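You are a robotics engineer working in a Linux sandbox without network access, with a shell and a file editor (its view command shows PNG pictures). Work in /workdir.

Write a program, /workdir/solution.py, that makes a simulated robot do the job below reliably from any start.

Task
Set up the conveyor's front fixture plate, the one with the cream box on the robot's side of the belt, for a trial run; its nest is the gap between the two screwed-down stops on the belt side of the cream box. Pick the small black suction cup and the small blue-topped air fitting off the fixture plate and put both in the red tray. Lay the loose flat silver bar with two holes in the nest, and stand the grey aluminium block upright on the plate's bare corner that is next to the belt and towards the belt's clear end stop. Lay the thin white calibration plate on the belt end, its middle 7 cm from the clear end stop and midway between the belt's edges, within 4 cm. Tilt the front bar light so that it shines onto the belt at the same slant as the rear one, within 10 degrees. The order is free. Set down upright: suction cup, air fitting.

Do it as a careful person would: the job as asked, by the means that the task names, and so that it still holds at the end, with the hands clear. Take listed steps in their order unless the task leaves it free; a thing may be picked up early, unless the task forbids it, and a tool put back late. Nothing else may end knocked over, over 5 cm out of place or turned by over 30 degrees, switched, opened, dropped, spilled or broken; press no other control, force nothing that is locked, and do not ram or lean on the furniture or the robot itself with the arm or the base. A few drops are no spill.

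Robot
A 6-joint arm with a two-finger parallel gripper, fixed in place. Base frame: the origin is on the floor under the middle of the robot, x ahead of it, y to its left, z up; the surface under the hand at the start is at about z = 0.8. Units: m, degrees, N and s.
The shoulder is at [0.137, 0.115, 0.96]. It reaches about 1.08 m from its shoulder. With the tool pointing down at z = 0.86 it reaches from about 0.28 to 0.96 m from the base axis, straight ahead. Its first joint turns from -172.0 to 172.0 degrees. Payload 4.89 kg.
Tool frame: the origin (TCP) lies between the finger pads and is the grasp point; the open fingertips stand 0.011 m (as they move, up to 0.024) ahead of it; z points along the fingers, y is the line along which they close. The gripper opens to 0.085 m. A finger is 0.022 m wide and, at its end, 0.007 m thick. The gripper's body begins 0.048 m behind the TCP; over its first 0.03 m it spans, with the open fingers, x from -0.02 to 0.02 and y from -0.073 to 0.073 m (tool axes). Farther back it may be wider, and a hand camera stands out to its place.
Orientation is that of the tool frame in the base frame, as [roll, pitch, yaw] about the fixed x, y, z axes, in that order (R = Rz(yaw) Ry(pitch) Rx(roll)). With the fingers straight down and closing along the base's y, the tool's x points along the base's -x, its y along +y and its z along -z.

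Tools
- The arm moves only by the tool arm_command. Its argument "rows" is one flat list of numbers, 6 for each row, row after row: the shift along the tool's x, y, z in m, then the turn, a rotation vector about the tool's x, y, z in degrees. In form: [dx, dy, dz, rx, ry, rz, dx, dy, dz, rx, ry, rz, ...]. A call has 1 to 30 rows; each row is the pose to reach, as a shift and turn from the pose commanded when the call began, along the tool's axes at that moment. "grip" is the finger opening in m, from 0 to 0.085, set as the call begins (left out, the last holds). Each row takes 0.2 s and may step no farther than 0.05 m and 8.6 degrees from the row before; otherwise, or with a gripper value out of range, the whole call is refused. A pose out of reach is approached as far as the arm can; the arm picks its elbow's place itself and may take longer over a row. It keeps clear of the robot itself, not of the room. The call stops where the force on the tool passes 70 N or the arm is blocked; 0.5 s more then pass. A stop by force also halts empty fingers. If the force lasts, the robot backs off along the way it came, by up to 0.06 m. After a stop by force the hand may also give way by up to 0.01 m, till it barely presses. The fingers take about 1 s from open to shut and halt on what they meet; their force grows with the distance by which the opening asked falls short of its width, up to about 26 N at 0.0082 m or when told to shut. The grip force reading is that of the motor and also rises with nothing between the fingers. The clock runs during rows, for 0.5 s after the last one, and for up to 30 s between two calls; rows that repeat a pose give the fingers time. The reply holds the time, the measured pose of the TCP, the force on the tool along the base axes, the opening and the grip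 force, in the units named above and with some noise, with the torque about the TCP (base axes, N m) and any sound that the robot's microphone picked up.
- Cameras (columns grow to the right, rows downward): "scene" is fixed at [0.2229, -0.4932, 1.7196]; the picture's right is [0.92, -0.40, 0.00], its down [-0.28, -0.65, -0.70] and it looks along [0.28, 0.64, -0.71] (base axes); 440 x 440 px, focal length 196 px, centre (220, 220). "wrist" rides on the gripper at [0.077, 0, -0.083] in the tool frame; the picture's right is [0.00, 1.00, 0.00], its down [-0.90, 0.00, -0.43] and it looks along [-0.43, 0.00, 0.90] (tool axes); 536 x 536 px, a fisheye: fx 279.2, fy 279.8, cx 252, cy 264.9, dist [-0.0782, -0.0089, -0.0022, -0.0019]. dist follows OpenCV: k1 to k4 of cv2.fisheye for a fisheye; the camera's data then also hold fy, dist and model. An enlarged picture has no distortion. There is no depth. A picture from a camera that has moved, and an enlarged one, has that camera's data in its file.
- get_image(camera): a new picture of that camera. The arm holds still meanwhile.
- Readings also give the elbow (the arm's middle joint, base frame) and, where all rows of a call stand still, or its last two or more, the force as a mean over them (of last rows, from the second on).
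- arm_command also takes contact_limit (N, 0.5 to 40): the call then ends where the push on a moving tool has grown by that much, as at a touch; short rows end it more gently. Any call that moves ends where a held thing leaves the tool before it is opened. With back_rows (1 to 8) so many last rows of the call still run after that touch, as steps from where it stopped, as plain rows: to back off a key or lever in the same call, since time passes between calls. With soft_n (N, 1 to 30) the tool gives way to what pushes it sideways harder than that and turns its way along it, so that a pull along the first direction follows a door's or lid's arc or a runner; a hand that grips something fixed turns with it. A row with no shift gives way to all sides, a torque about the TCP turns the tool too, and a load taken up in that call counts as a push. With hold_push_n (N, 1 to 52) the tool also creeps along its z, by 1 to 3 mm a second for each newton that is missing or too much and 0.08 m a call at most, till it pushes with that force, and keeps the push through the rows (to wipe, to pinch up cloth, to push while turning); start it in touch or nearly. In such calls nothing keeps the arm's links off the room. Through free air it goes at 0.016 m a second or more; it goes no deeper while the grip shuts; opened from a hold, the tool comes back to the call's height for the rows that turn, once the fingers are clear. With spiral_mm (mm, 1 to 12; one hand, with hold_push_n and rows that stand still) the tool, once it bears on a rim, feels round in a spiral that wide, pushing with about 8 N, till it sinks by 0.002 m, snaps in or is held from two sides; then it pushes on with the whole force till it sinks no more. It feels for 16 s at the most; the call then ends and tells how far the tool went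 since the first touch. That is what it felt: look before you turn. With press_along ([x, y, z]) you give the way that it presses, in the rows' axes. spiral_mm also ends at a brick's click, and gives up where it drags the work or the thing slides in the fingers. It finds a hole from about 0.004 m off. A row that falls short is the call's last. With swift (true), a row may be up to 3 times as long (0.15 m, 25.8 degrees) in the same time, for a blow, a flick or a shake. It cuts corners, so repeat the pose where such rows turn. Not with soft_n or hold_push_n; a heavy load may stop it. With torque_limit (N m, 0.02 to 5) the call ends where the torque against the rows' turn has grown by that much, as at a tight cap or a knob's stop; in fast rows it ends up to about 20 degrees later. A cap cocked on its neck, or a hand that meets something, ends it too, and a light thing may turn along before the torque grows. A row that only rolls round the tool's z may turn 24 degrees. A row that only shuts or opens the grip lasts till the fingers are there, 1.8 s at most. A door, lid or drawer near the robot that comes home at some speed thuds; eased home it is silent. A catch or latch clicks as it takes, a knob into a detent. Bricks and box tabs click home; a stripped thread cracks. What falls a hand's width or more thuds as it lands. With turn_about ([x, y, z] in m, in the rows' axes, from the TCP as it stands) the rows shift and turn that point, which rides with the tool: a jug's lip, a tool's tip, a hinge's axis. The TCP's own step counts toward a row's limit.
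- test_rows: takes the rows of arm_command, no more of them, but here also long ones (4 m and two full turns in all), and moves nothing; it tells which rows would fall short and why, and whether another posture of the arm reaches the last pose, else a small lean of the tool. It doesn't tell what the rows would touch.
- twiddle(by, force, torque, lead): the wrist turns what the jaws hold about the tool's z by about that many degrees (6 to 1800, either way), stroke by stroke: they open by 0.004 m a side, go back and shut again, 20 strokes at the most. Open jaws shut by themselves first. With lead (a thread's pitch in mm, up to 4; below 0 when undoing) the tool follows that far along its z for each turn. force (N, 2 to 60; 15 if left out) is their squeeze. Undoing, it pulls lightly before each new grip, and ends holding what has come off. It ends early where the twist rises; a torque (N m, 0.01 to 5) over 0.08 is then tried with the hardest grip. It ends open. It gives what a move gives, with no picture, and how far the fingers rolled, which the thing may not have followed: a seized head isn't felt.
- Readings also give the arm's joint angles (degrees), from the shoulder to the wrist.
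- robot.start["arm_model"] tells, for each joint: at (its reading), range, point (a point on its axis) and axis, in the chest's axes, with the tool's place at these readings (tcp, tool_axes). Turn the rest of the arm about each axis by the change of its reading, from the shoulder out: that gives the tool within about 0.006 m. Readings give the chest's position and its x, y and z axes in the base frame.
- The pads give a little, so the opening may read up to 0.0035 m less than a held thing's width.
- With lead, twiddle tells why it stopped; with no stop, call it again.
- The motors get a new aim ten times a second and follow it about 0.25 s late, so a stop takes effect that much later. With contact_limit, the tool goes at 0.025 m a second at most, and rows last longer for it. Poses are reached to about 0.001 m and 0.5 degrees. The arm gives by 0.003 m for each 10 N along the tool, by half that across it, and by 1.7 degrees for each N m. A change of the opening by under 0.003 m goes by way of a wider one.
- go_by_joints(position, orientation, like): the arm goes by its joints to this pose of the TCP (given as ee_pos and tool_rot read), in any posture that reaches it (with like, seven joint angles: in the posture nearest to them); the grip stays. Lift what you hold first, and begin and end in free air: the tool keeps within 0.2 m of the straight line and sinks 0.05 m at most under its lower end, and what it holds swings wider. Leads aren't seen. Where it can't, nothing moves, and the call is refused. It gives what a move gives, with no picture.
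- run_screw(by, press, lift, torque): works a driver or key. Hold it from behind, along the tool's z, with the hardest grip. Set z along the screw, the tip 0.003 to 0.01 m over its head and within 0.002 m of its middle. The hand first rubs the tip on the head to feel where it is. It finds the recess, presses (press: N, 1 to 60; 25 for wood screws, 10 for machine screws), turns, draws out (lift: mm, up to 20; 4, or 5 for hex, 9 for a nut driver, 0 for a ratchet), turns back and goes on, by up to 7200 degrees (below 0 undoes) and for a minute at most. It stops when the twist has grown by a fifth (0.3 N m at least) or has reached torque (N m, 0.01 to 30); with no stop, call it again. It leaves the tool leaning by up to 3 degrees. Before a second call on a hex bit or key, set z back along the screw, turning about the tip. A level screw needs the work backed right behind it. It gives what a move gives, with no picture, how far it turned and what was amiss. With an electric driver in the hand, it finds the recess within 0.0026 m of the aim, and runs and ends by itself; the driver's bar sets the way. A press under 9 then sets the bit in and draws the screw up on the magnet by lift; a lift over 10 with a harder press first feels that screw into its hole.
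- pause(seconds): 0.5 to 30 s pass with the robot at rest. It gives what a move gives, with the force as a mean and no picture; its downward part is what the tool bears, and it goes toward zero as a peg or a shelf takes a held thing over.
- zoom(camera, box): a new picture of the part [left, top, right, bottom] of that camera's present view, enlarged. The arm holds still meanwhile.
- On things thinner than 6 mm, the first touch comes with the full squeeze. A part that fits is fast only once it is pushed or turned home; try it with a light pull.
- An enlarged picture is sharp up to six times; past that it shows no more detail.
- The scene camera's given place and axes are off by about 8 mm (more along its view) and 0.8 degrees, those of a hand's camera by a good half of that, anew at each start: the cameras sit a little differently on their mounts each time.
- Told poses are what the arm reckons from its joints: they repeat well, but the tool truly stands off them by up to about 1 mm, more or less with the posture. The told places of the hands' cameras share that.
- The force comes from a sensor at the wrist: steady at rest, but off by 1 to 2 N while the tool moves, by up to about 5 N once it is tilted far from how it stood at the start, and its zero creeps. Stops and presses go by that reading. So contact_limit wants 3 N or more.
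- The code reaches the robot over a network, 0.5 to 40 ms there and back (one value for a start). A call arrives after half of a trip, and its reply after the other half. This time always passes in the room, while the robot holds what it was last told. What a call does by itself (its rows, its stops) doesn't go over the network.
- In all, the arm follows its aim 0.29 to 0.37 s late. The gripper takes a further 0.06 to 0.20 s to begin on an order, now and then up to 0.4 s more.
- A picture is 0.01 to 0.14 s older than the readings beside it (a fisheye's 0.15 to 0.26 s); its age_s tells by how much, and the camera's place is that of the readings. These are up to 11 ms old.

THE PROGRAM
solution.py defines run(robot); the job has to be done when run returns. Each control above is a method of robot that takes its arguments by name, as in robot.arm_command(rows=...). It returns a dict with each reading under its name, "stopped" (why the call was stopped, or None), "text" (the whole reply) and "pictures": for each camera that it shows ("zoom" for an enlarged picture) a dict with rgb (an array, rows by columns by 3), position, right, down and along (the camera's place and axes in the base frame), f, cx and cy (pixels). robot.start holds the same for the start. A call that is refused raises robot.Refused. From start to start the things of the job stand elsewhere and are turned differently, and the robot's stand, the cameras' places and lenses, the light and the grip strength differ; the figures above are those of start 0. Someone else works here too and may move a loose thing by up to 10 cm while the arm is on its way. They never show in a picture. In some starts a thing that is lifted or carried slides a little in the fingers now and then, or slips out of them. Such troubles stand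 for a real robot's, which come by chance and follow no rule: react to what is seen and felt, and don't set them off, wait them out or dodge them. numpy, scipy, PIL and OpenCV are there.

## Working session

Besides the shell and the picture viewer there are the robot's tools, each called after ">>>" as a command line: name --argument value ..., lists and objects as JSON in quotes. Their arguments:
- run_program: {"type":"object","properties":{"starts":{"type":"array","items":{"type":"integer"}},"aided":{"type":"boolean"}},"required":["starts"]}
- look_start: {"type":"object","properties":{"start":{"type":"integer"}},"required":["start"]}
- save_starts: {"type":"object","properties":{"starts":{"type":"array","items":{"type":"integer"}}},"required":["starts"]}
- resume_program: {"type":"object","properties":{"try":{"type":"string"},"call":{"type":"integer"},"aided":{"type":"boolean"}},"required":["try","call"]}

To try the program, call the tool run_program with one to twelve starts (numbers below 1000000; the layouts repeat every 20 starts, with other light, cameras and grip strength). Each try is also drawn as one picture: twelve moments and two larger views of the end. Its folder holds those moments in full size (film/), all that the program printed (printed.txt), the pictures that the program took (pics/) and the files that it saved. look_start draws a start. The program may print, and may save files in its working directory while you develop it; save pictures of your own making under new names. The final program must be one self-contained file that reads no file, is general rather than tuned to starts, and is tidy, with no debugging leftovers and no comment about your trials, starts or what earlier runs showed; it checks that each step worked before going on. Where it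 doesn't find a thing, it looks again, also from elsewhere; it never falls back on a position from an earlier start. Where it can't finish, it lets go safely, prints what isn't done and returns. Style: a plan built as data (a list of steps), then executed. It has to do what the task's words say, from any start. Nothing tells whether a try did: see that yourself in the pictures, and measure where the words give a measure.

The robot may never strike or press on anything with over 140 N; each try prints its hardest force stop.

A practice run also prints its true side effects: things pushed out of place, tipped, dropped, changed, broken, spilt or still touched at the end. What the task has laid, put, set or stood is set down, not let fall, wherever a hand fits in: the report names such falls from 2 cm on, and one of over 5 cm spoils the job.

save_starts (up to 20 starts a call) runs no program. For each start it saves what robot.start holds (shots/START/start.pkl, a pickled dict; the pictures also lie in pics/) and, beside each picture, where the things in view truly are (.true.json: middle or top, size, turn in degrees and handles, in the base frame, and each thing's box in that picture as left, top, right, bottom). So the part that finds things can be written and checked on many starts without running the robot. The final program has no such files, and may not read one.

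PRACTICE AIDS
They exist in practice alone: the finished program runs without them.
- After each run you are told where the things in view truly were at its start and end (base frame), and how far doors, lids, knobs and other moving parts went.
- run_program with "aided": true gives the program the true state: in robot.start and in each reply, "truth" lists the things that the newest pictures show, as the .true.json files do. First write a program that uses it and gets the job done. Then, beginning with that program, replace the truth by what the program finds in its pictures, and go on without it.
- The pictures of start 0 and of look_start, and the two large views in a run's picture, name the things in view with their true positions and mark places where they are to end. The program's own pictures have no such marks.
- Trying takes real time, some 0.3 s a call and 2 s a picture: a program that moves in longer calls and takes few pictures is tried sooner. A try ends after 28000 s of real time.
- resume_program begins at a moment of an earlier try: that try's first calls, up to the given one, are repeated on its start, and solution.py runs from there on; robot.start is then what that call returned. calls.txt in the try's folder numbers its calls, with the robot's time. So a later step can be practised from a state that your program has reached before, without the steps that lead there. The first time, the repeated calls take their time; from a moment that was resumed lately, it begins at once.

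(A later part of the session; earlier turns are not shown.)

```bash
        found = []
        for pose in thing.guesses(view, level, allowed):
            rise, middle = self.space.level_under(thing.foot(pose), thing) - level, thing.middle(pose)
            if thing is TRAY:
                found.append(thing.fit([view], pose))
            elif abs(rise) < 0.01:
                found.append(thing.fit([view], pose.shifted(view.along_rays(middle, middle[2] + rise) - middle)))
        return sorted((entry for entry in found if entry[0] > 0.35), key=first_of, reverse=True)

    def close_view(self, thing, foot):
        return thing.view(self.camera.close_up(foot + min(thing.size) / 2 * UP, thing.radius + 0.025), foot, 0.015)

    def viewpoints(self, thing, pose):
        """Tool poses with a clear sight of the thing, the handiest first; with their directions from it."""
        foot, boxes = thing.foot(pose), self.space.obstacles(thing)
        height = 0.175 + (0.0 if thing.radius < 0.03 else 0.7 * thing.radius)
        corners = pose.outer(thing.points[::len(thing.points) // 12]) + 0.003 * UP
        options = []
        for turning, lean, (rank, slant) in itertools.product(
                (0, -50, 50, -100, 100), (0, 22), enumerate(((2, 0), (17, 19), (17, -19), (-16, 0), (0, 22), (0, -22)))):
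            axes = attitude(heading(foot) - 10.0 + turning, lean)
            eye = self.camera.stand(foot, height, axes, *slant).outer(self.camera.mount.position)
            rays = corners + np.linspace(0.03, 1.0, 40)[:, None, None] * (eye - corners)
            hidden = 0.0 if thing is TRAY else (clearance(rays, boxes, 0.01).min(axis=0) < 0.0).mean()
            options.append((rank + abs(turning) / 8 + lean / 3 + 200 * hidden, axes, slant))
        for _, axes, slant in sorted(options, key=first_of):
            tool = self.viewpoint(foot, height, axes, *slant)
            if tool and clearance(tool.outer(hand_points(FULL_OPENING)), boxes, 0.1).min() > TRAVEL_ROOM \
                    and self.space.arm_fits(tool, boxes):
                yield tool, unit(tool.outer(self.camera.mount.position) - foot)

    def inspect(self, thing, guess):
        """The thing's pose if close looks from several directions agree that it is about there."""
        foot, views, directions, poses = thing.foot(guess), [], [], [guess]
        for tool, direction in self.viewpoints(thing, guess):
            if any(direction @ other > np.cos(np.radians(16.0)) for other in directions) \
                    or not self.space.try_travel(tool):
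                continue
            directions.append(direction)
            views.append(self.close_view(thing, foot))
            poses += [pose for _, pose in self.sightings(thing, views[-1], foot[2])[:3]]
            if len(views) in SURE:
                score, pose = max((thing.fit(views, pose) for pose in poses), key=first_of)
                if score > SURE[len(views)]:
                    return pose
                if score < 0.35 or len(views) == max(SURE):
                    break
        return None

    def still_there(self, thing):
        """Whether a look from here shows the thing where it was last seen."""
        pose = self.space.places[thing]
        foot = thing.foot(pose)
        view = thing.view(self.camera.wide(), foot, 0.015) if thing is TRAY else self.close_view(thing, foot)
        score, seen = thing.fit([view], pose)
        return score > 0.45 and level_distance(thing.foot(seen), foot) < 0.003 + 0.05 * thing.radius

    def search(self, things, near):
        """Look round from one lookout after another, the nearest first, until all these things are found."""
        station, missing = self.space.station, list(things)
        for x, y, height, yaw, levels in sorted(LOOKOUTS, key=lambda at: level_distance(at, station.inner(near))):
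            below = station.outer([x, y, levels[0]])
            if not self.space.try_travel(self.viewpoint(below, height, attitude(yaw))):
                continue
            picture, leads = self.camera.wide(), []
            for thing, level in itertools.product(missing, station.position[2] + np.array(levels)):
                view = thing.view(picture, at_height(below, level), 0.8 * height)
                for _, guess in self.sightings(thing, view, level)[:3]:
                    foot = thing.foot(guess)
                    leads += [(*seen, thing) for seen in self.sightings(thing, self.close_view(thing, foot), foot[2])[:1]]
                    if leads and leads[-1][0] > 0.85 and leads[-1][2] is thing:
                        break
            for score, guess, thing in sorted(leads, key=first_of, reverse=True):
                pose = thing in missing and score > 0.5 and self.inspect(thing, guess)
                if pose:
                    self.space.places[thing] = pose
                    missing.remove(thing)
            if not missing:
                return
        raise Setback("not to be seen: " + ", ".join(thing.name for thing in missing))

    def find(self, thing):
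        """The thing's pose from a fresh look, wherever it has got to."""
        places = self.space.places
        if thing in places:
            self.last_seen[thing] = places[thing].position
            places[thing] = self.inspect(thing, places[thing])
            if places[thing] is None:
                del places[thing]
        if thing not in places:
            self.search([thing], self.last_seen.get(thing, self.arm.pose.position))
        return places[thing]


E
cat > src/65_handling.py <<'E'
# ---------------------------------------------------------------- picking and placing

GRIP_ROOM = 0.004
TIP_GAP = 0.0007  # between the fingertips and the surface, on a low thing
HOVER = 0.035


@dataclass
class Grasp:
    tool: Pose
    opening: float
    width: float
    in_hand: Pose  # the thing's pose in the tool frame


class Hand:
    """Takes things from wherever and however they lie to where they belong."""

    def __init__(self, space, eyes):
        self.space, self.eyes, self.arm = space, eyes, space.arm
        self.failed = []

    def room(self, fingers, body, level, boxes):
        """The room round the fingers, which may come close to the level, and round the rest of the hand."""
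        fingers = np.concatenate([fingers[..., :2], np.maximum(fingers[..., 2:], level + GRIP_ROOM)], axis=-1)
        return np.minimum(clearance(fingers, boxes, GRIP_ROOM).min(axis=-1),
                          clearance(body, boxes, 2 * GRIP_ROOM).min(axis=-1) - GRIP_ROOM)

    def seat(self, thing, pose, hold, lean, boxes):
        """Cost and grasp of the best seat of the pads round the point held; the cost is infinite if there is none."""
        axes, level = attitude(wrap(hold.heading - 90.0), lean), thing.foot(pose)[2]
        depth, shift = np.meshgrid([0.008, 0.0055, 0.003], np.arange(-0.009, 0.0091, 0.003))
        tips = hold.point + depth.reshape(-1, 1) * axes[:, 2] + shift.reshape(-1, 1) * axes[:, 0]
        sunk = np.maximum(level + TIP_GAP + 0.011 * abs(axes[2, 0]) - tips[:, 2], 0.0)
        tips += np.outer(sunk / axes[2, 2], axes[:, 2])
        shift, _, depth = ((tips - hold.point) @ axes).T
        firm = np.minimum(depth, 0.011 - np.abs(shift)) > min(0.0025, 0.35 * (hold.point[2] - level))
        if not firm.any():
            return np.inf, None
        places = (tips - tip_reach(hold.width) * axes[:, 2])[firm, None]
        options = []
        for gap in (0.016, 0.01):
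            opening = min(hold.width + gap, FULL_OPENING)
            shut, opened = (places + finger_points(width) @ axes.T for width in (hold.width, opening))
            room = self.room(np.hstack([shut, opened]), places + hand_points(opening) @ axes.T, level, boxes)
            if hold.width < min(thing.size):
                room = np.minimum(room, clearance(shut, thing.untouchable(pose), GRIP_ROOM).min(axis=1) + 0.001)
            costs = 300 * (0.008 - depth + np.abs(shift))[firm] + 200 * (0.016 - gap) + 1500 * (GRIP_ROOM - room)
            options += [(cost, place[0], opening) for cost, place in zip(costs[room > 0], places[room > 0])]
        if not options:
            return np.inf, None
        cost, place, opening = min(options, key=first_of)
        return cost, Grasp(Pose(place, axes), opening, hold.width, Pose(place, axes).inverse() @ pose)

    def grasps(self, thing, seen):
        """The grasps that have room, the best first; those that have failed before come later."""
        boxes, options = self.space.obstacles(thing), []
        for pose in thing.lookalikes(seen):
            holds = thing.holds(pose)
            for hold, lean in itertools.product(holds, range(-60, 61, 5 if len(holds) <= 4 else 20)):
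                cost, grasp = self.seat(thing, pose, hold, lean, boxes)
                if grasp:
                    failures = sum(level_distance(tool.position, grasp.tool.position) < 0.015
                                   and angle_between(tool.axes, grasp.tool.axes) < 12.0 for tool in self.failed)
                    options.append((cost + hold.cost + abs(lean) / 8 + awkwardness(grasp.tool) + 4 * failures, grasp))
        return [grasp for _, grasp in sorted(options, key=first_of)]

    def release(self, thing, grasp, goals):
        """Of these poses for the thing the handiest that has room, with the tool's pose; None if none has."""
        boxes, opening = self.space.obstacles(thing), min(grasp.width + 0.012, FULL_OPENING)
        fingers = np.vstack([finger_points(opening), finger_points(grasp.width), grasp.in_hand.outer(thing.points)])
        options = []
        for rank, goal in enumerate(goals):
            tool, level = goal @ grasp.in_hand.inverse(), thing.foot(goal)[2]
            body = tool.outer(hand_points(opening))
            if min(tool.outer(fingers)[:, 2].min() + 0.0002, body[:, 2].min() - GRIP_ROOM) > level:
                room = self.room(tool.outer(fingers), body, level, boxes)
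                options += [(awkwardness(tool) + rank / len(goals) - 1500 * room, goal, tool)] * int(room > 0)
        for _, goal, tool in sorted(options, key=first_of):
            tool = self.arm.within_reach(tool, goal.position, 10.0)
            if tool and self.approachable(tool, HOVER, boxes):
                return goal, tool
        return None

    def approachable(self, tool, height, boxes):
        """Whether the arm has room to bring the hand straight down to this pose from that much higher."""
        above = self.space.arm_fits(tool, boxes) and self.above(tool, height)
        return bool(above) and self.space.arm_fits(above, boxes) \
            and clearance(above.outer(hand_points(0.04)), boxes, 0.1).min() > GRIP_ROOM

    def above(self, tool, height):
        return self.arm.within_reach(tool.shifted(height * UP), tool.outer(0.02 * UP) + height * UP, 25.0)

    def stopovers(self, thing, axes):
        """Poses for the thing on free spots of the table, tilted like these axes."""
        spots = self.space.open_spots(thing, (-0.31, -0.27, -0.36), (0.05, -0.03, 0.13, -0.11, 0.21, -0.19, -0.27))
        return [thing.resting(spot, turn(UP, yaw) @ axes) for spot in spots[:3] for yaw in range(0, 360, 30)]

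    def choose(self, thing, pose, goals):
        """A grasp and where to go with it: to the goals if one allows that, else to a stopover on the table."""
        grasps, boxes = self.grasps(thing, pose), self.space.obstacles(thing)
        stages = [(goals, [grasp for grasp in grasps if is_upright(pose) and grasp.tool.axes[2, 2] < -0.9]),
                  (self.stopovers(thing, np.eye(3)), grasps), (self.stopovers(thing, pose.axes), grasps)]
        for targets, choices in stages:
            for grasp in choices:
                if self.approachable(grasp.tool, self.look_height(thing, grasp), boxes) \
                        and self.release(thing, grasp, targets):
                    return grasp, targets
        raise Setback(f"there is no room to take the {thing.name}")

    def look_height(self, thing, grasp):
        """How far over a grasp the hand has the thing in full view."""
        top = (grasp.tool @ grasp.in_hand).outer(thing.points)[:, 2].max()
        return top + 0.045 - grasp.tool.outer(finger_points(grasp.opening))[:, 2].min()

    def pick(self, thing, grasp, look_again):
        tool, height = grasp.tool, self.look_height(thing, grasp)
        self.failed.append(tool)
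        self.arm.grip(grasp.opening)
        self.space.travel(self.above(tool, height))
        if look_again and not self.eyes.still_there(thing):
            raise Setback(f"the {thing.name} no longer shows where it was")
        self.arm.move(self.above(tool, height - 0.03), step=0.02)
        level = thing.foot(self.space.places[thing])[2]
        shut_gap, open_gap = (tool.outer(finger_points(width))[:, 2].min() - level
                              for width in (grasp.width, grasp.opening))
        if shut_gap < 0.003:
            if not self.arm.feel(tool.shifted(-(open_gap + 0.008) * UP), 0.002):
                raise Setback(f"there is no surface under the {thing.name}")
            rise = self.arm.pose.position[2] + open_gap - tool.position[2]
            if rise > 0.0055:
                raise Setback(f"a finger met something on the way to the {thing.name}")
            tool = tool.shifted(rise * UP)
            self.arm.follow([tool])
        elif self.arm.feel(tool, 0.004):
            raise Setback(f"a finger met something on the way to the {thing.name}")
        self.arm.grip(0.0)
        if not -0.004 < self.arm.opening - grasp.width < 0.003:
            self.arm.grip(grasp.opening)
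            raise Setback(f"the fingers missed the {thing.name}")
        self.failed.pop()
        self.space.held, self.space.in_hand = thing, grasp.in_hand
        del self.space.places[thing]
        self.arm.move(self.above(tool, HOVER), step=0.015)
        self.check_hold(grasp)

    def check_hold(self, grasp):
        if self.arm.opening < grasp.width / 2:
            raise Slip("the fingers are empty")

    def hover(self, grasp, goals):
        """Carry the held thing over one of these poses; tells which, and the tool's pose there."""
        release = self.release(self.space.held, grasp, goals)
        if release is None:
            raise Setback(f"there is no room to set the {self.space.held.name} down")
        self.space.travel(self.above(release[1], HOVER))
        self.check_hold(grasp)
        return release

    def set_down(self, goal, tool):
        thing = self.space.held
        touched = self.arm.feel(tool.shifted(0.015 * UP), 0.005) or self.arm.feel(tool.shifted(-0.008 * UP), 0.002)
        if not touched or self.arm.pose.position[2] > tool.position[2] + 0.02:
            raise Setback(f"the {thing.name} found no surface at the right height")
        self.let_go()
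        self.space.places[thing] = goal
        self.lift()

    def let_go(self):
        self.arm.grip(min(self.arm.opening + 0.012, FULL_OPENING))
        self.space.held = None

    def lift(self):
        above = self.above(self.arm.pose, 0.05)
        if above and self.space.arm_fits(above, self.space.obstacles()):
            self.arm.move(above, step=0.02)

    def bring(self, thing, place):
        """Take the thing to its place, by way of the table if it has to be stood up or held otherwise."""
        for _ in range(4):
            place.locate(self.eyes)
            pose = self.eyes.find(thing)
            goals = place.goals(self.space, thing)
            grasp, targets = self.choose(thing, pose, goals)
            tried_here = any(level_distance(tool.position, grasp.tool.position) < 0.008 for tool in self.failed)
            self.pick(thing, grasp, look_again=not tried_here)
            release = self.hover(grasp, targets)
            if targets is goals and not place.unmoved(self.eyes):
                place.locate(self.eyes)
                release = self.hover(grasp, place.goals(self.space, thing))
            self.set_down(*release)
            if targets is goals:
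                return
        raise Setback(f"no grasp takes the {thing.name} to its place")

    def recover(self, setback):
        """Set down what is still held, on the table if possible, and lift the hand clear."""
        thing = self.space.held
        try:
            if thing and not isinstance(setback, Slip):
                self.put_aside(thing)
        except Slip:
            pass
        finally:
            self.eyes.last_seen[thing] = self.arm.pose.position
        self.space.held = None
        self.lift()

    def put_aside(self, thing):
        grasp = Grasp(self.arm.pose, self.arm.opening, self.arm.opening, self.space.in_hand)
        try:
            self.lift()
            self.set_down(*self.hover(grasp, self.stopovers(thing, (grasp.tool @ grasp.in_hand).axes)))
        except Setback as setback:
            if self.space.held and not isinstance(setback, Slip):
                foot = thing.foot(self.arm.pose @ grasp.in_hand)
                self.arm.feel(self.arm.pose.shifted((self.space.level_under(foot) - foot[2] - 0.01) * UP), 0.004)
                self.let_go()


def awkwardness(tool):
    """How far the wrist is turned from its middle, in quarter turns."""
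    return abs(tilt_and_yaw(tool.axes)[2] - heading(tool.position) + 10.0) / 90


E
cat > src/70_plan.py <<'E'
# ---------------------------------------------------------------- places and steps


class Place:
    """Where a thing belongs; one that is part of the station needs no look of its own."""

    def locate(self, eyes):
        pass

    def unmoved(self, eyes):
        return True


class InTray(Place):
    def locate(self, eyes):
        eyes.find(TRAY)

    def unmoved(self, eyes):
        return eyes.still_there(TRAY)

    def goals(self, space, thing):
        spots = space.places[TRAY].outer([[x, y, TRAY.FLOOR] for y in (0.0, -0.02, 0.02) for x in (-0.03, 0.03)])
        others = [other.box(pose) for other, pose in space.places.items() if other not in (thing, TRAY)]
        worth = clearance(spots, others, 0.04) + 0.01 * np.hypot(*spots.T[:2]) - 0.002 * (np.arange(6) > 1)
        return [Pose(spot, turn(UP, yaw)) for spot in spots[np.argsort(-worth)[:2]] for yaw in range(0, 360, 20)]

    def holds(self, space, pose):
        return (np.abs(space.places[TRAY].inner(pose.position)) < np.array(TRAY.size) / 2 - [0.015, 0.015, 0.0]).all()


@dataclass
class OnFixture(Place):
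    point: np.ndarray
    leeway: tuple
    yaws: tuple

    def goals(self, space, thing):
        return [space.station @ Pose(self.point, turn(UP, yaw)) for yaw in self.yaws]

    def holds(self, space, pose):
        return (np.abs(space.station.inner(pose.position) - self.point) < self.leeway).all()


@dataclass
class OnBeltEnd(Place):
    from_stop: float
    leeway: float

    def locate(self, eyes):
        if eyes.space.belt_end is None:
            eyes.find_belt_end()

    def point(self, space):
        return space.belt_end + self.from_stop * space.station.axes[:, 1]

    def goals(self, space, thing):
        return [Pose(self.point(space), turn(UP, space.station.yaw + yaw)) for yaw in (90, 270)]

    def holds(self, space, pose):
        return np.linalg.norm(pose.position - self.point(space)) < self.leeway


@dataclass
class Transfer:
    words: str
    thing: Thing
    place: Place

    def do(self, hand):
        hand.bring(self.thing, self.place)

    def done(self, eyes):
        self.place.locate(eyes)
        pose = eyes.find(self.thing)
        return is_upright(pose) and self.place.holds(eyes.space, pose)


@dataclass
class MatchLights:
    words: str
    leeway: float

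    def measure(self, eyes):
        """Slant and pivot of the front and the rear light."""
        station, front, rear = eyes.space.station, [], []
        for x, z, lean in ((0.03, 0.215, 45.0), (-0.01, 0.165, 56.0), (0.01, 0.19, 50.0), (-0.03, 0.145, 60.0)):
            eyes.space.travel(eyes.arm.within_reach(station @ Pose(np.array([x, FRONT_PIVOT[1], z]), attitude(0, lean))))
            front.append(eyes.camera.close_up(station.outer(FRONT_PIVOT), 0.065))
            rear.append(eyes.camera.close_up(station.outer(REAR_PIVOT), 0.065))
            if len(front) > 1:
                fits = fit_light(front[-2:], station, FRONT_PIVOT), fit_light(rear[-2:], station, REAR_PIVOT)
                if all(fits):
                    return fits
        raise Setback("a bar light is not to be seen")

    def do(self, hand):
        arm, station = hand.arm, hand.space.station
        (slant, pivot), (wanted, _) = self.measure(hand.eyes)
        along = station.axes[:, 1]
        pivot = pivot - 0.06 * along

        def hold(angle, back=0.0):
            axes = turn(-along, angle) @ attitude(station.yaw + 90.0)
            return Pose(pivot - (0.01 + back) * axes[:, 2], axes)

        first = next((angle for angle in np.arange(slant, 80.0) if arm.reaches(hold(angle))), None)
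        if first is None:
            raise Setback("the front light is out of reach")
        arm.grip(0.06)
        hand.space.travel(arm.within_reach(hold(first, 0.065), pivot))
        if arm.feel(hold(first), 0.005, 4.0):
            raise Setback("a finger met something on the way to the front light")
        arm.grip(0.0)
        try:
            if abs(arm.opening - LIGHT_WIDTH) > 0.007:
                raise Setback("the fingers missed the front light")
            angles = np.linspace(first, wanted, int(abs(wanted - first) / 2.5) + 2)
            arm.follow([hold(angle) for angle in angles] + [hold(wanted)] * 2)
        finally:
            arm.grip(0.06)
        arm.move(arm.within_reach(hold(wanted, 0.08), pivot), step=0.02)

    def done(self, eyes):
        (slant, _), (wanted, _) = self.measure(eyes)
        return abs(slant - wanted) <= self.leeway


PLAN = [
    Transfer("stand the suction cup in the red tray", CUP, InTray()),
    Transfer("stand the air fitting in the red tray", FITTING, InTray()),
    Transfer("lay the silver bar in the nest", BAR, OnFixture(NEST, (0.012, 0.03, 0.005), (0, 180))),
    Transfer("lay the calibration plate on the belt end", PLATE, OnBeltEnd(0.07, 0.022)),
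    Transfer("stand the aluminium block on the bare corner", BLOCK,
             OnFixture(BARE_CORNER, (0.014, 0.014, 0.005), (0, 90, 180, 270))),
    MatchLights("tilt the front bar light to the rear one's slant", 5.0),
]
ROUNDS, TRIES = 3, 5


def survey(eyes):
    """Find the station and see where the loose things are, so that the arm keeps clear of them."""
    eyes.find_station()
    for things, near in (([CUP, FITTING], (0.0, -0.06, 0.0)), ([BAR, BLOCK, PLATE, TRAY], (-0.4, 0.1, TABLE_TOP))):
        try:
            eyes.search(things, eyes.space.station.outer(near))
        except Setback as setback:
            print(f"While looking round: {setback}.")


def carry_out(step, hand, troubles):
    """Try the step until a look shows that it is done."""
    for _ in range(TRIES):
        try:
            step.do(hand)
            if step.done(hand.eyes):
                return
            print(f"To {step.words}: not right yet.")
        except troubles as setback:
            print(f"To {step.words}: {setback}.")
            with suppress(*troubles):
                hand.recover(setback)
            if isinstance(setback, Lost):
                return


def confirmed(step, eyes, troubles):
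    with suppress(*troubles):
        return step.done(eyes)
    return False


def run(robot):
    space = Workspace(robot)
    eyes = Eyes(robot, space)
    hand = Hand(space, eyes)
    troubles, remaining = (Setback, robot.Refused), PLAN
    try:
        survey(eyes)
        for _ in range(ROUNDS):
            for step in remaining:
                carry_out(step, hand, troubles)
            remaining = [step for step in PLAN[::-1] if not confirmed(step, eyes, troubles)][::-1]
            if not remaining:
                break
        space.travel(space.rest)
    except troubles as setback:
        print(f"Stopped: {setback}.")
    for step in remaining:
        print(f"Not done: {step.words}.")
E
python3 - <<'E'
p='/workdir/src/10_geometry.py'; s=open(p).read()
s=s.replace("import itertools\n","import itertools\nfrom contextlib import suppress\n")
s=s.replace('''def turn(axis''','''class Lost(Setback):
    """A thing shows from none of the lookouts."""


def turn(axis''',1)
open(p,'w').write(s)
p='/workdir/src/60_looking.py'; s=open(p).read()
s=s.replace('raise Setback("not to be seen: "','raise Lost("not to be seen: "')
open(p,'w').write(s)
p='/workdir/dev/harness.py'; s=open(p).read()
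a=s.index("def _spot("); b=s.index("_run = run")
s=s[:a]+'''def _err(thing, pose):
    T = REC.truth.get(_N[thing])
    if not (T and pose): return ''
    return f"err {((thing.middle(pose) - T.get('centre', T.get('top')))[:2] * 1000).round(1)} tilt {T.get('tilt')}"
def _ps(thing, pose): return pose and f"{thing.foot(pose)} {'up' if is_upright(pose) else 'tipped ' + str(round(heading(pose.axes[:, 2])))} yaw {pose.yaw:.0f}"
_FITS = []
def _fit(self, r, views, pose):
    if len(views) > 1: _FITS.append((len(views), round(r[0], 2)))
    _FITS1[:] = [round(r[0], 2)]
_FITS1 = []
_wrap(Thing, 'fit', _fit)
def _insp(self, r, thing, guess):
    _p('inspect', thing.name, [max(s for n, s in _FITS if n == k) for k in sorted({n for n, s in _FITS})], _ps(thing, r) or ('NONE at ' + _ps(thing, guess)), _err(thing, r or guess)); _FITS.clear()
_wrap(Eyes, 'inspect', _insp)
_wrap(Eyes, 'still_there', lambda s, r, t: _p('still', t.name, r, _FITS1))
_wrap(Eyes, 'sightings', lambda s, r, t, v, l: len(v.seen) * v.pixel > 0.35 and _p('wide', t.name, round(l, 3), [round(e[0], 2) for e in r][:3], r and _err(t, r[0][1])))
_wrap(Eyes, 'find_station', lambda s, r: (_p('station', s.space.station.position, round(s.space.station.yaw, 2), s.camera.error), _pk.dump((s.space.station.position, s.space.station.axes, s.camera.error), open('cal.pkl', 'wb'))))
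_wrap(Hand, 'choose', lambda s, r, t, p, g: _p('grasp', t.name, r[0].tool.position, tilt_and_yaw(r[0].tool.axes).round(), r[0].opening, 'final' if r[1] is g else 'upright' if is_upright(r[1][0]) else 'lying'))
_wrap(Hand, 'hover', lambda s, r, *a: (_p('release', r[0].position, r[1].position, tilt_and_yaw(r[1].axes).round())))
_wrap(Arm, 'feel', lambda s, r, t, *a: r and _p('touch left', ((s.pose.position - t.position) * 1000).round(1), REC.log[-1][2]['force']))
_wrap(Arm, 'grip', lambda s, r, o: o == 0 and _p('grip', s.opening, REC.log[-1][2]['gripper_force'], REC.log[-1][2]['force']))
_wrap(MatchLights, 'measure', lambda s, r, e: _p('lights', r[0][0], r[1][0]))
def _hold(s, r, g):
    if not REC.truth: return
    sp = s.space
    REC.tag = 'inhand'; s.eyes.camera.close_up(s.arm.pose.outer(sp.held.middle(sp.in_hand)), sp.held.radius + 0.02); REC.tag = ''
    T = REC.truth[_N[sp.held]]
    _p('inhand', sp.held.name, s.arm.opening, 'off', ((s.arm.pose.inner(T['centre']) - sp.held.middle(sp.in_hand)) * 1000).round(1), 'tilt', T['tilt'], 'planned', round(np.degrees(np.arccos(np.clip((s.arm.pose @ sp.in_hand).axes[2, 2], -1, 1)))))
_wrap(Hand, 'check_hold', _hold)
'''+s[b:]
s=s.replace("print('#', len(s.log) - 1, 'STOP', rep['stopped'], rep.get('ee_pos'), rep.get('opening'))","print('#', len(s.log) - 1, 'STOP at', rep.get('ee_pos')); _p('STOP', rep['stopped'][:60], rep.get('ee_pos'), rep.get('opening'))")
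s=s.replace("('sound', 'heard', 'thud', 'out of reach', 'short')): print('#', len(s.log) - 1, l)","('sound', 'heard', 'thud', 'out of reach', 'short')): _p(l)")
open(p,'w').write(s)
E
sh dev/build.sh dev && wc -l solution.py
cat > dev/plantest.py <<'E'
import sys,time
exec(open('/workdir/dev/lib.py').read())
r=Run('runs/008_start0')
rng=np.random.default_rng(int(sys.argv[1])); N=int(sys.argv[2]); zone=sys.argv[3]
def setup():
    sp=Workspace(r); ey=Eyes(r,sp); h=Hand(sp,ey)
    sp.station=Pose(np.array([[.74,-.042,1.05],[.79,.008,1.05],[.74,-.142,1.05]][rng.integers(3)])); st=sp.station
    sp.belt_end=st.outer([BELT_MIDDLE,END_STOP,BELT_TOP])
    sp.places[TRAY]=st@Pose(np.array([rng.uniform(-.47,-.3),rng.uniform(.22,.45),TABLE_TOP]),turn(UP,rng.uniform(0,180)))
    def move(*t,**k): sp.arm.pose=t[-1]
    sp.arm.move=move
    return sp,ey,h,st
res=[]
for k in range(N):
    sp,ey,h,st=setup(); step=PLAN[rng.choice([0,0,1,1,2,3,4,4]) if zone!='tray' else rng.integers(2)]; thing=step.thing
    if zone=='tray': thing=PLAN[rng.integers(2)].thing
    for _ in range(100):
        axes=turn(UP,rng.uniform(0,360))@(thing.tipped[0] if thing.tipped and rng.random()<(0.7 if thing is not BAR else 0.2) else np.eye(3))
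        p={'table':[rng.uniform(-.48,-.24),rng.uniform(-.25,.3),TABLE_TOP],'wall':[rng.uniform(-.24,-.11),rng.uniform(-.22,.25),TABLE_TOP],'top':[rng.uniform(-.14,.14),rng.uniform(-.15,.12),0.05]}.get(zone)
        p=st.outer(p) if p else sp.places[TRAY].outer([rng.uniform(-.08,.08),rng.uniform(-.055,.055),0.004])
        p[2]=sp.level_under(p); pose=thing.resting(p,axes); P=pose.outer(thing.points); P[:,2]+=0.0025
        if clearance(P,sp.obstacles(),0.01).min()>0.0005: break
    sp.places[thing]=pose; t0=time.time(); tr=[]; d=f'{thing.name} st{st.position[:2]} {st.inner(p).round(3)} {"up" if is_upright(pose) else "tip"} {heading(pose.axes[:,2] if not is_upright(pose) else pose.axes[:,0]):.0f}'
    try:
        for hop in range(4):
            dirs=[]
            for tool,dr in ey.viewpoints(thing,pose):
                if any(dr@o>np.cos(np.radians(16)) for o in dirs) or not sp.try_travel(tool): continue
                dirs.append(dr)
                if len(dirs)==2: break
            if len(dirs)<2: raise Setback('views')
            goals=step.place.goals(sp,thing); g,targets=h.choose(thing,pose,goals)
            tr.append(f'{np.degrees(np.arccos(-g.tool.axes[2,2]-1e-12*np.sign(-g.tool.axes[2,2]))):.0f}')
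            sp.arm.opening=g.opening; tr.append('go'); sp.travel(h.above(g.tool,h.look_height(thing,g))); tr.pop()
            sp.arm.pose=h.above(g.tool,HOVER); sp.held,sp.in_hand=thing,g.in_hand; sp.arm.opening=g.width; del sp.places[thing]
            pose,tool=h.hover(g,targets); sp.held=None; sp.places[thing]=pose; sp.arm.pose=tool; sp.arm.opening=min(.085,g.width+.012); h.lift()
            tr.append('F' if targets is goals else 'U' if is_upright(pose) else 'L')
            if targets is goals: break
        else: raise Setback('hops')
        res.append(''.join(tr))
        if time.time()-t0>25: print('slow',d,tr,round(time.time()-t0))
    except Setback as e:
        print('FAIL',d,tr,e,round(time.time()-t0)); res.append('x')
print(zone,res)
E
(time python3 dev/plantest.py 1 20 table) 2>&1 | grep -v -E '^(user|sys|$)' & (python3 dev/plantest.py 1 20 wall); wait
```

```text
1644 solution.py
FAIL air fitting st[ 0.74  -0.142] [-0.142 -0.088 -0.25 ] tip 48 [] views 0
FAIL suction cup st[0.79  0.008] [-0.131  0.019 -0.25 ] up -129 [] views 0
FAIL air fitting st[0.79  0.008] [-0.135  0.233 -0.25 ] tip -59 [] there is no room to take the air fitting 1
FAIL aluminium block st[0.79  0.008] [-0.154 -0.105 -0.25 ] up -118 [] there is no room to take the aluminium block 1
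FAIL suction cup st[0.79  0.008] [-0.135 -0.059 -0.25 ] tip -125 [] views 0
FAIL silver bar st[ 0.74  -0.142] [-0.202  0.178 -0.25 ] tip 99 ['0', 'L', '0', 'L', '0', 'L', '0', 'L'] hops 7
FAIL air fitting st[ 0.74  -0.142] [-0.116  0.154 -0.25 ] tip 69 [] views 0
wall ['25U0F', 'x', '25F', 'x', '40U0F', 'x', 'x', '35U0F', 'x', '15F', '10F', '0F', 'x', '20F', '60U0F', '0F', '0F', '20U0F', '15F', 'x']
FAIL silver bar st[ 0.74  -0.142] [-0.248 -0.029 -0.25 ] tip 99 ['0', 'L', '0', 'L', '0', 'L', '0', 'L'] hops 7
FAIL silver bar st[ 0.74  -0.142] [-0.438 -0.145 -0.25 ] tip -42 ['0', 'L', '0', 'L', '0', 'L', '0', 'L'] hops 8
FAIL suction cup st[0.79  0.008] [-0.316 -0.164 -0.25 ] tip 12 ['0', 'L', '0', 'L', '0', 'L', '0', 'L'] hops 5
table ['0F', '60U0F', '0F', '0F', '0F', '60U0F', '0F', '20U0F', '40U0F', '0F', '0F', '0F', 'x', '0F', '60U0F', '0F', '5F', 'x', '20U0F', 'x']
real	0m43.516s
```

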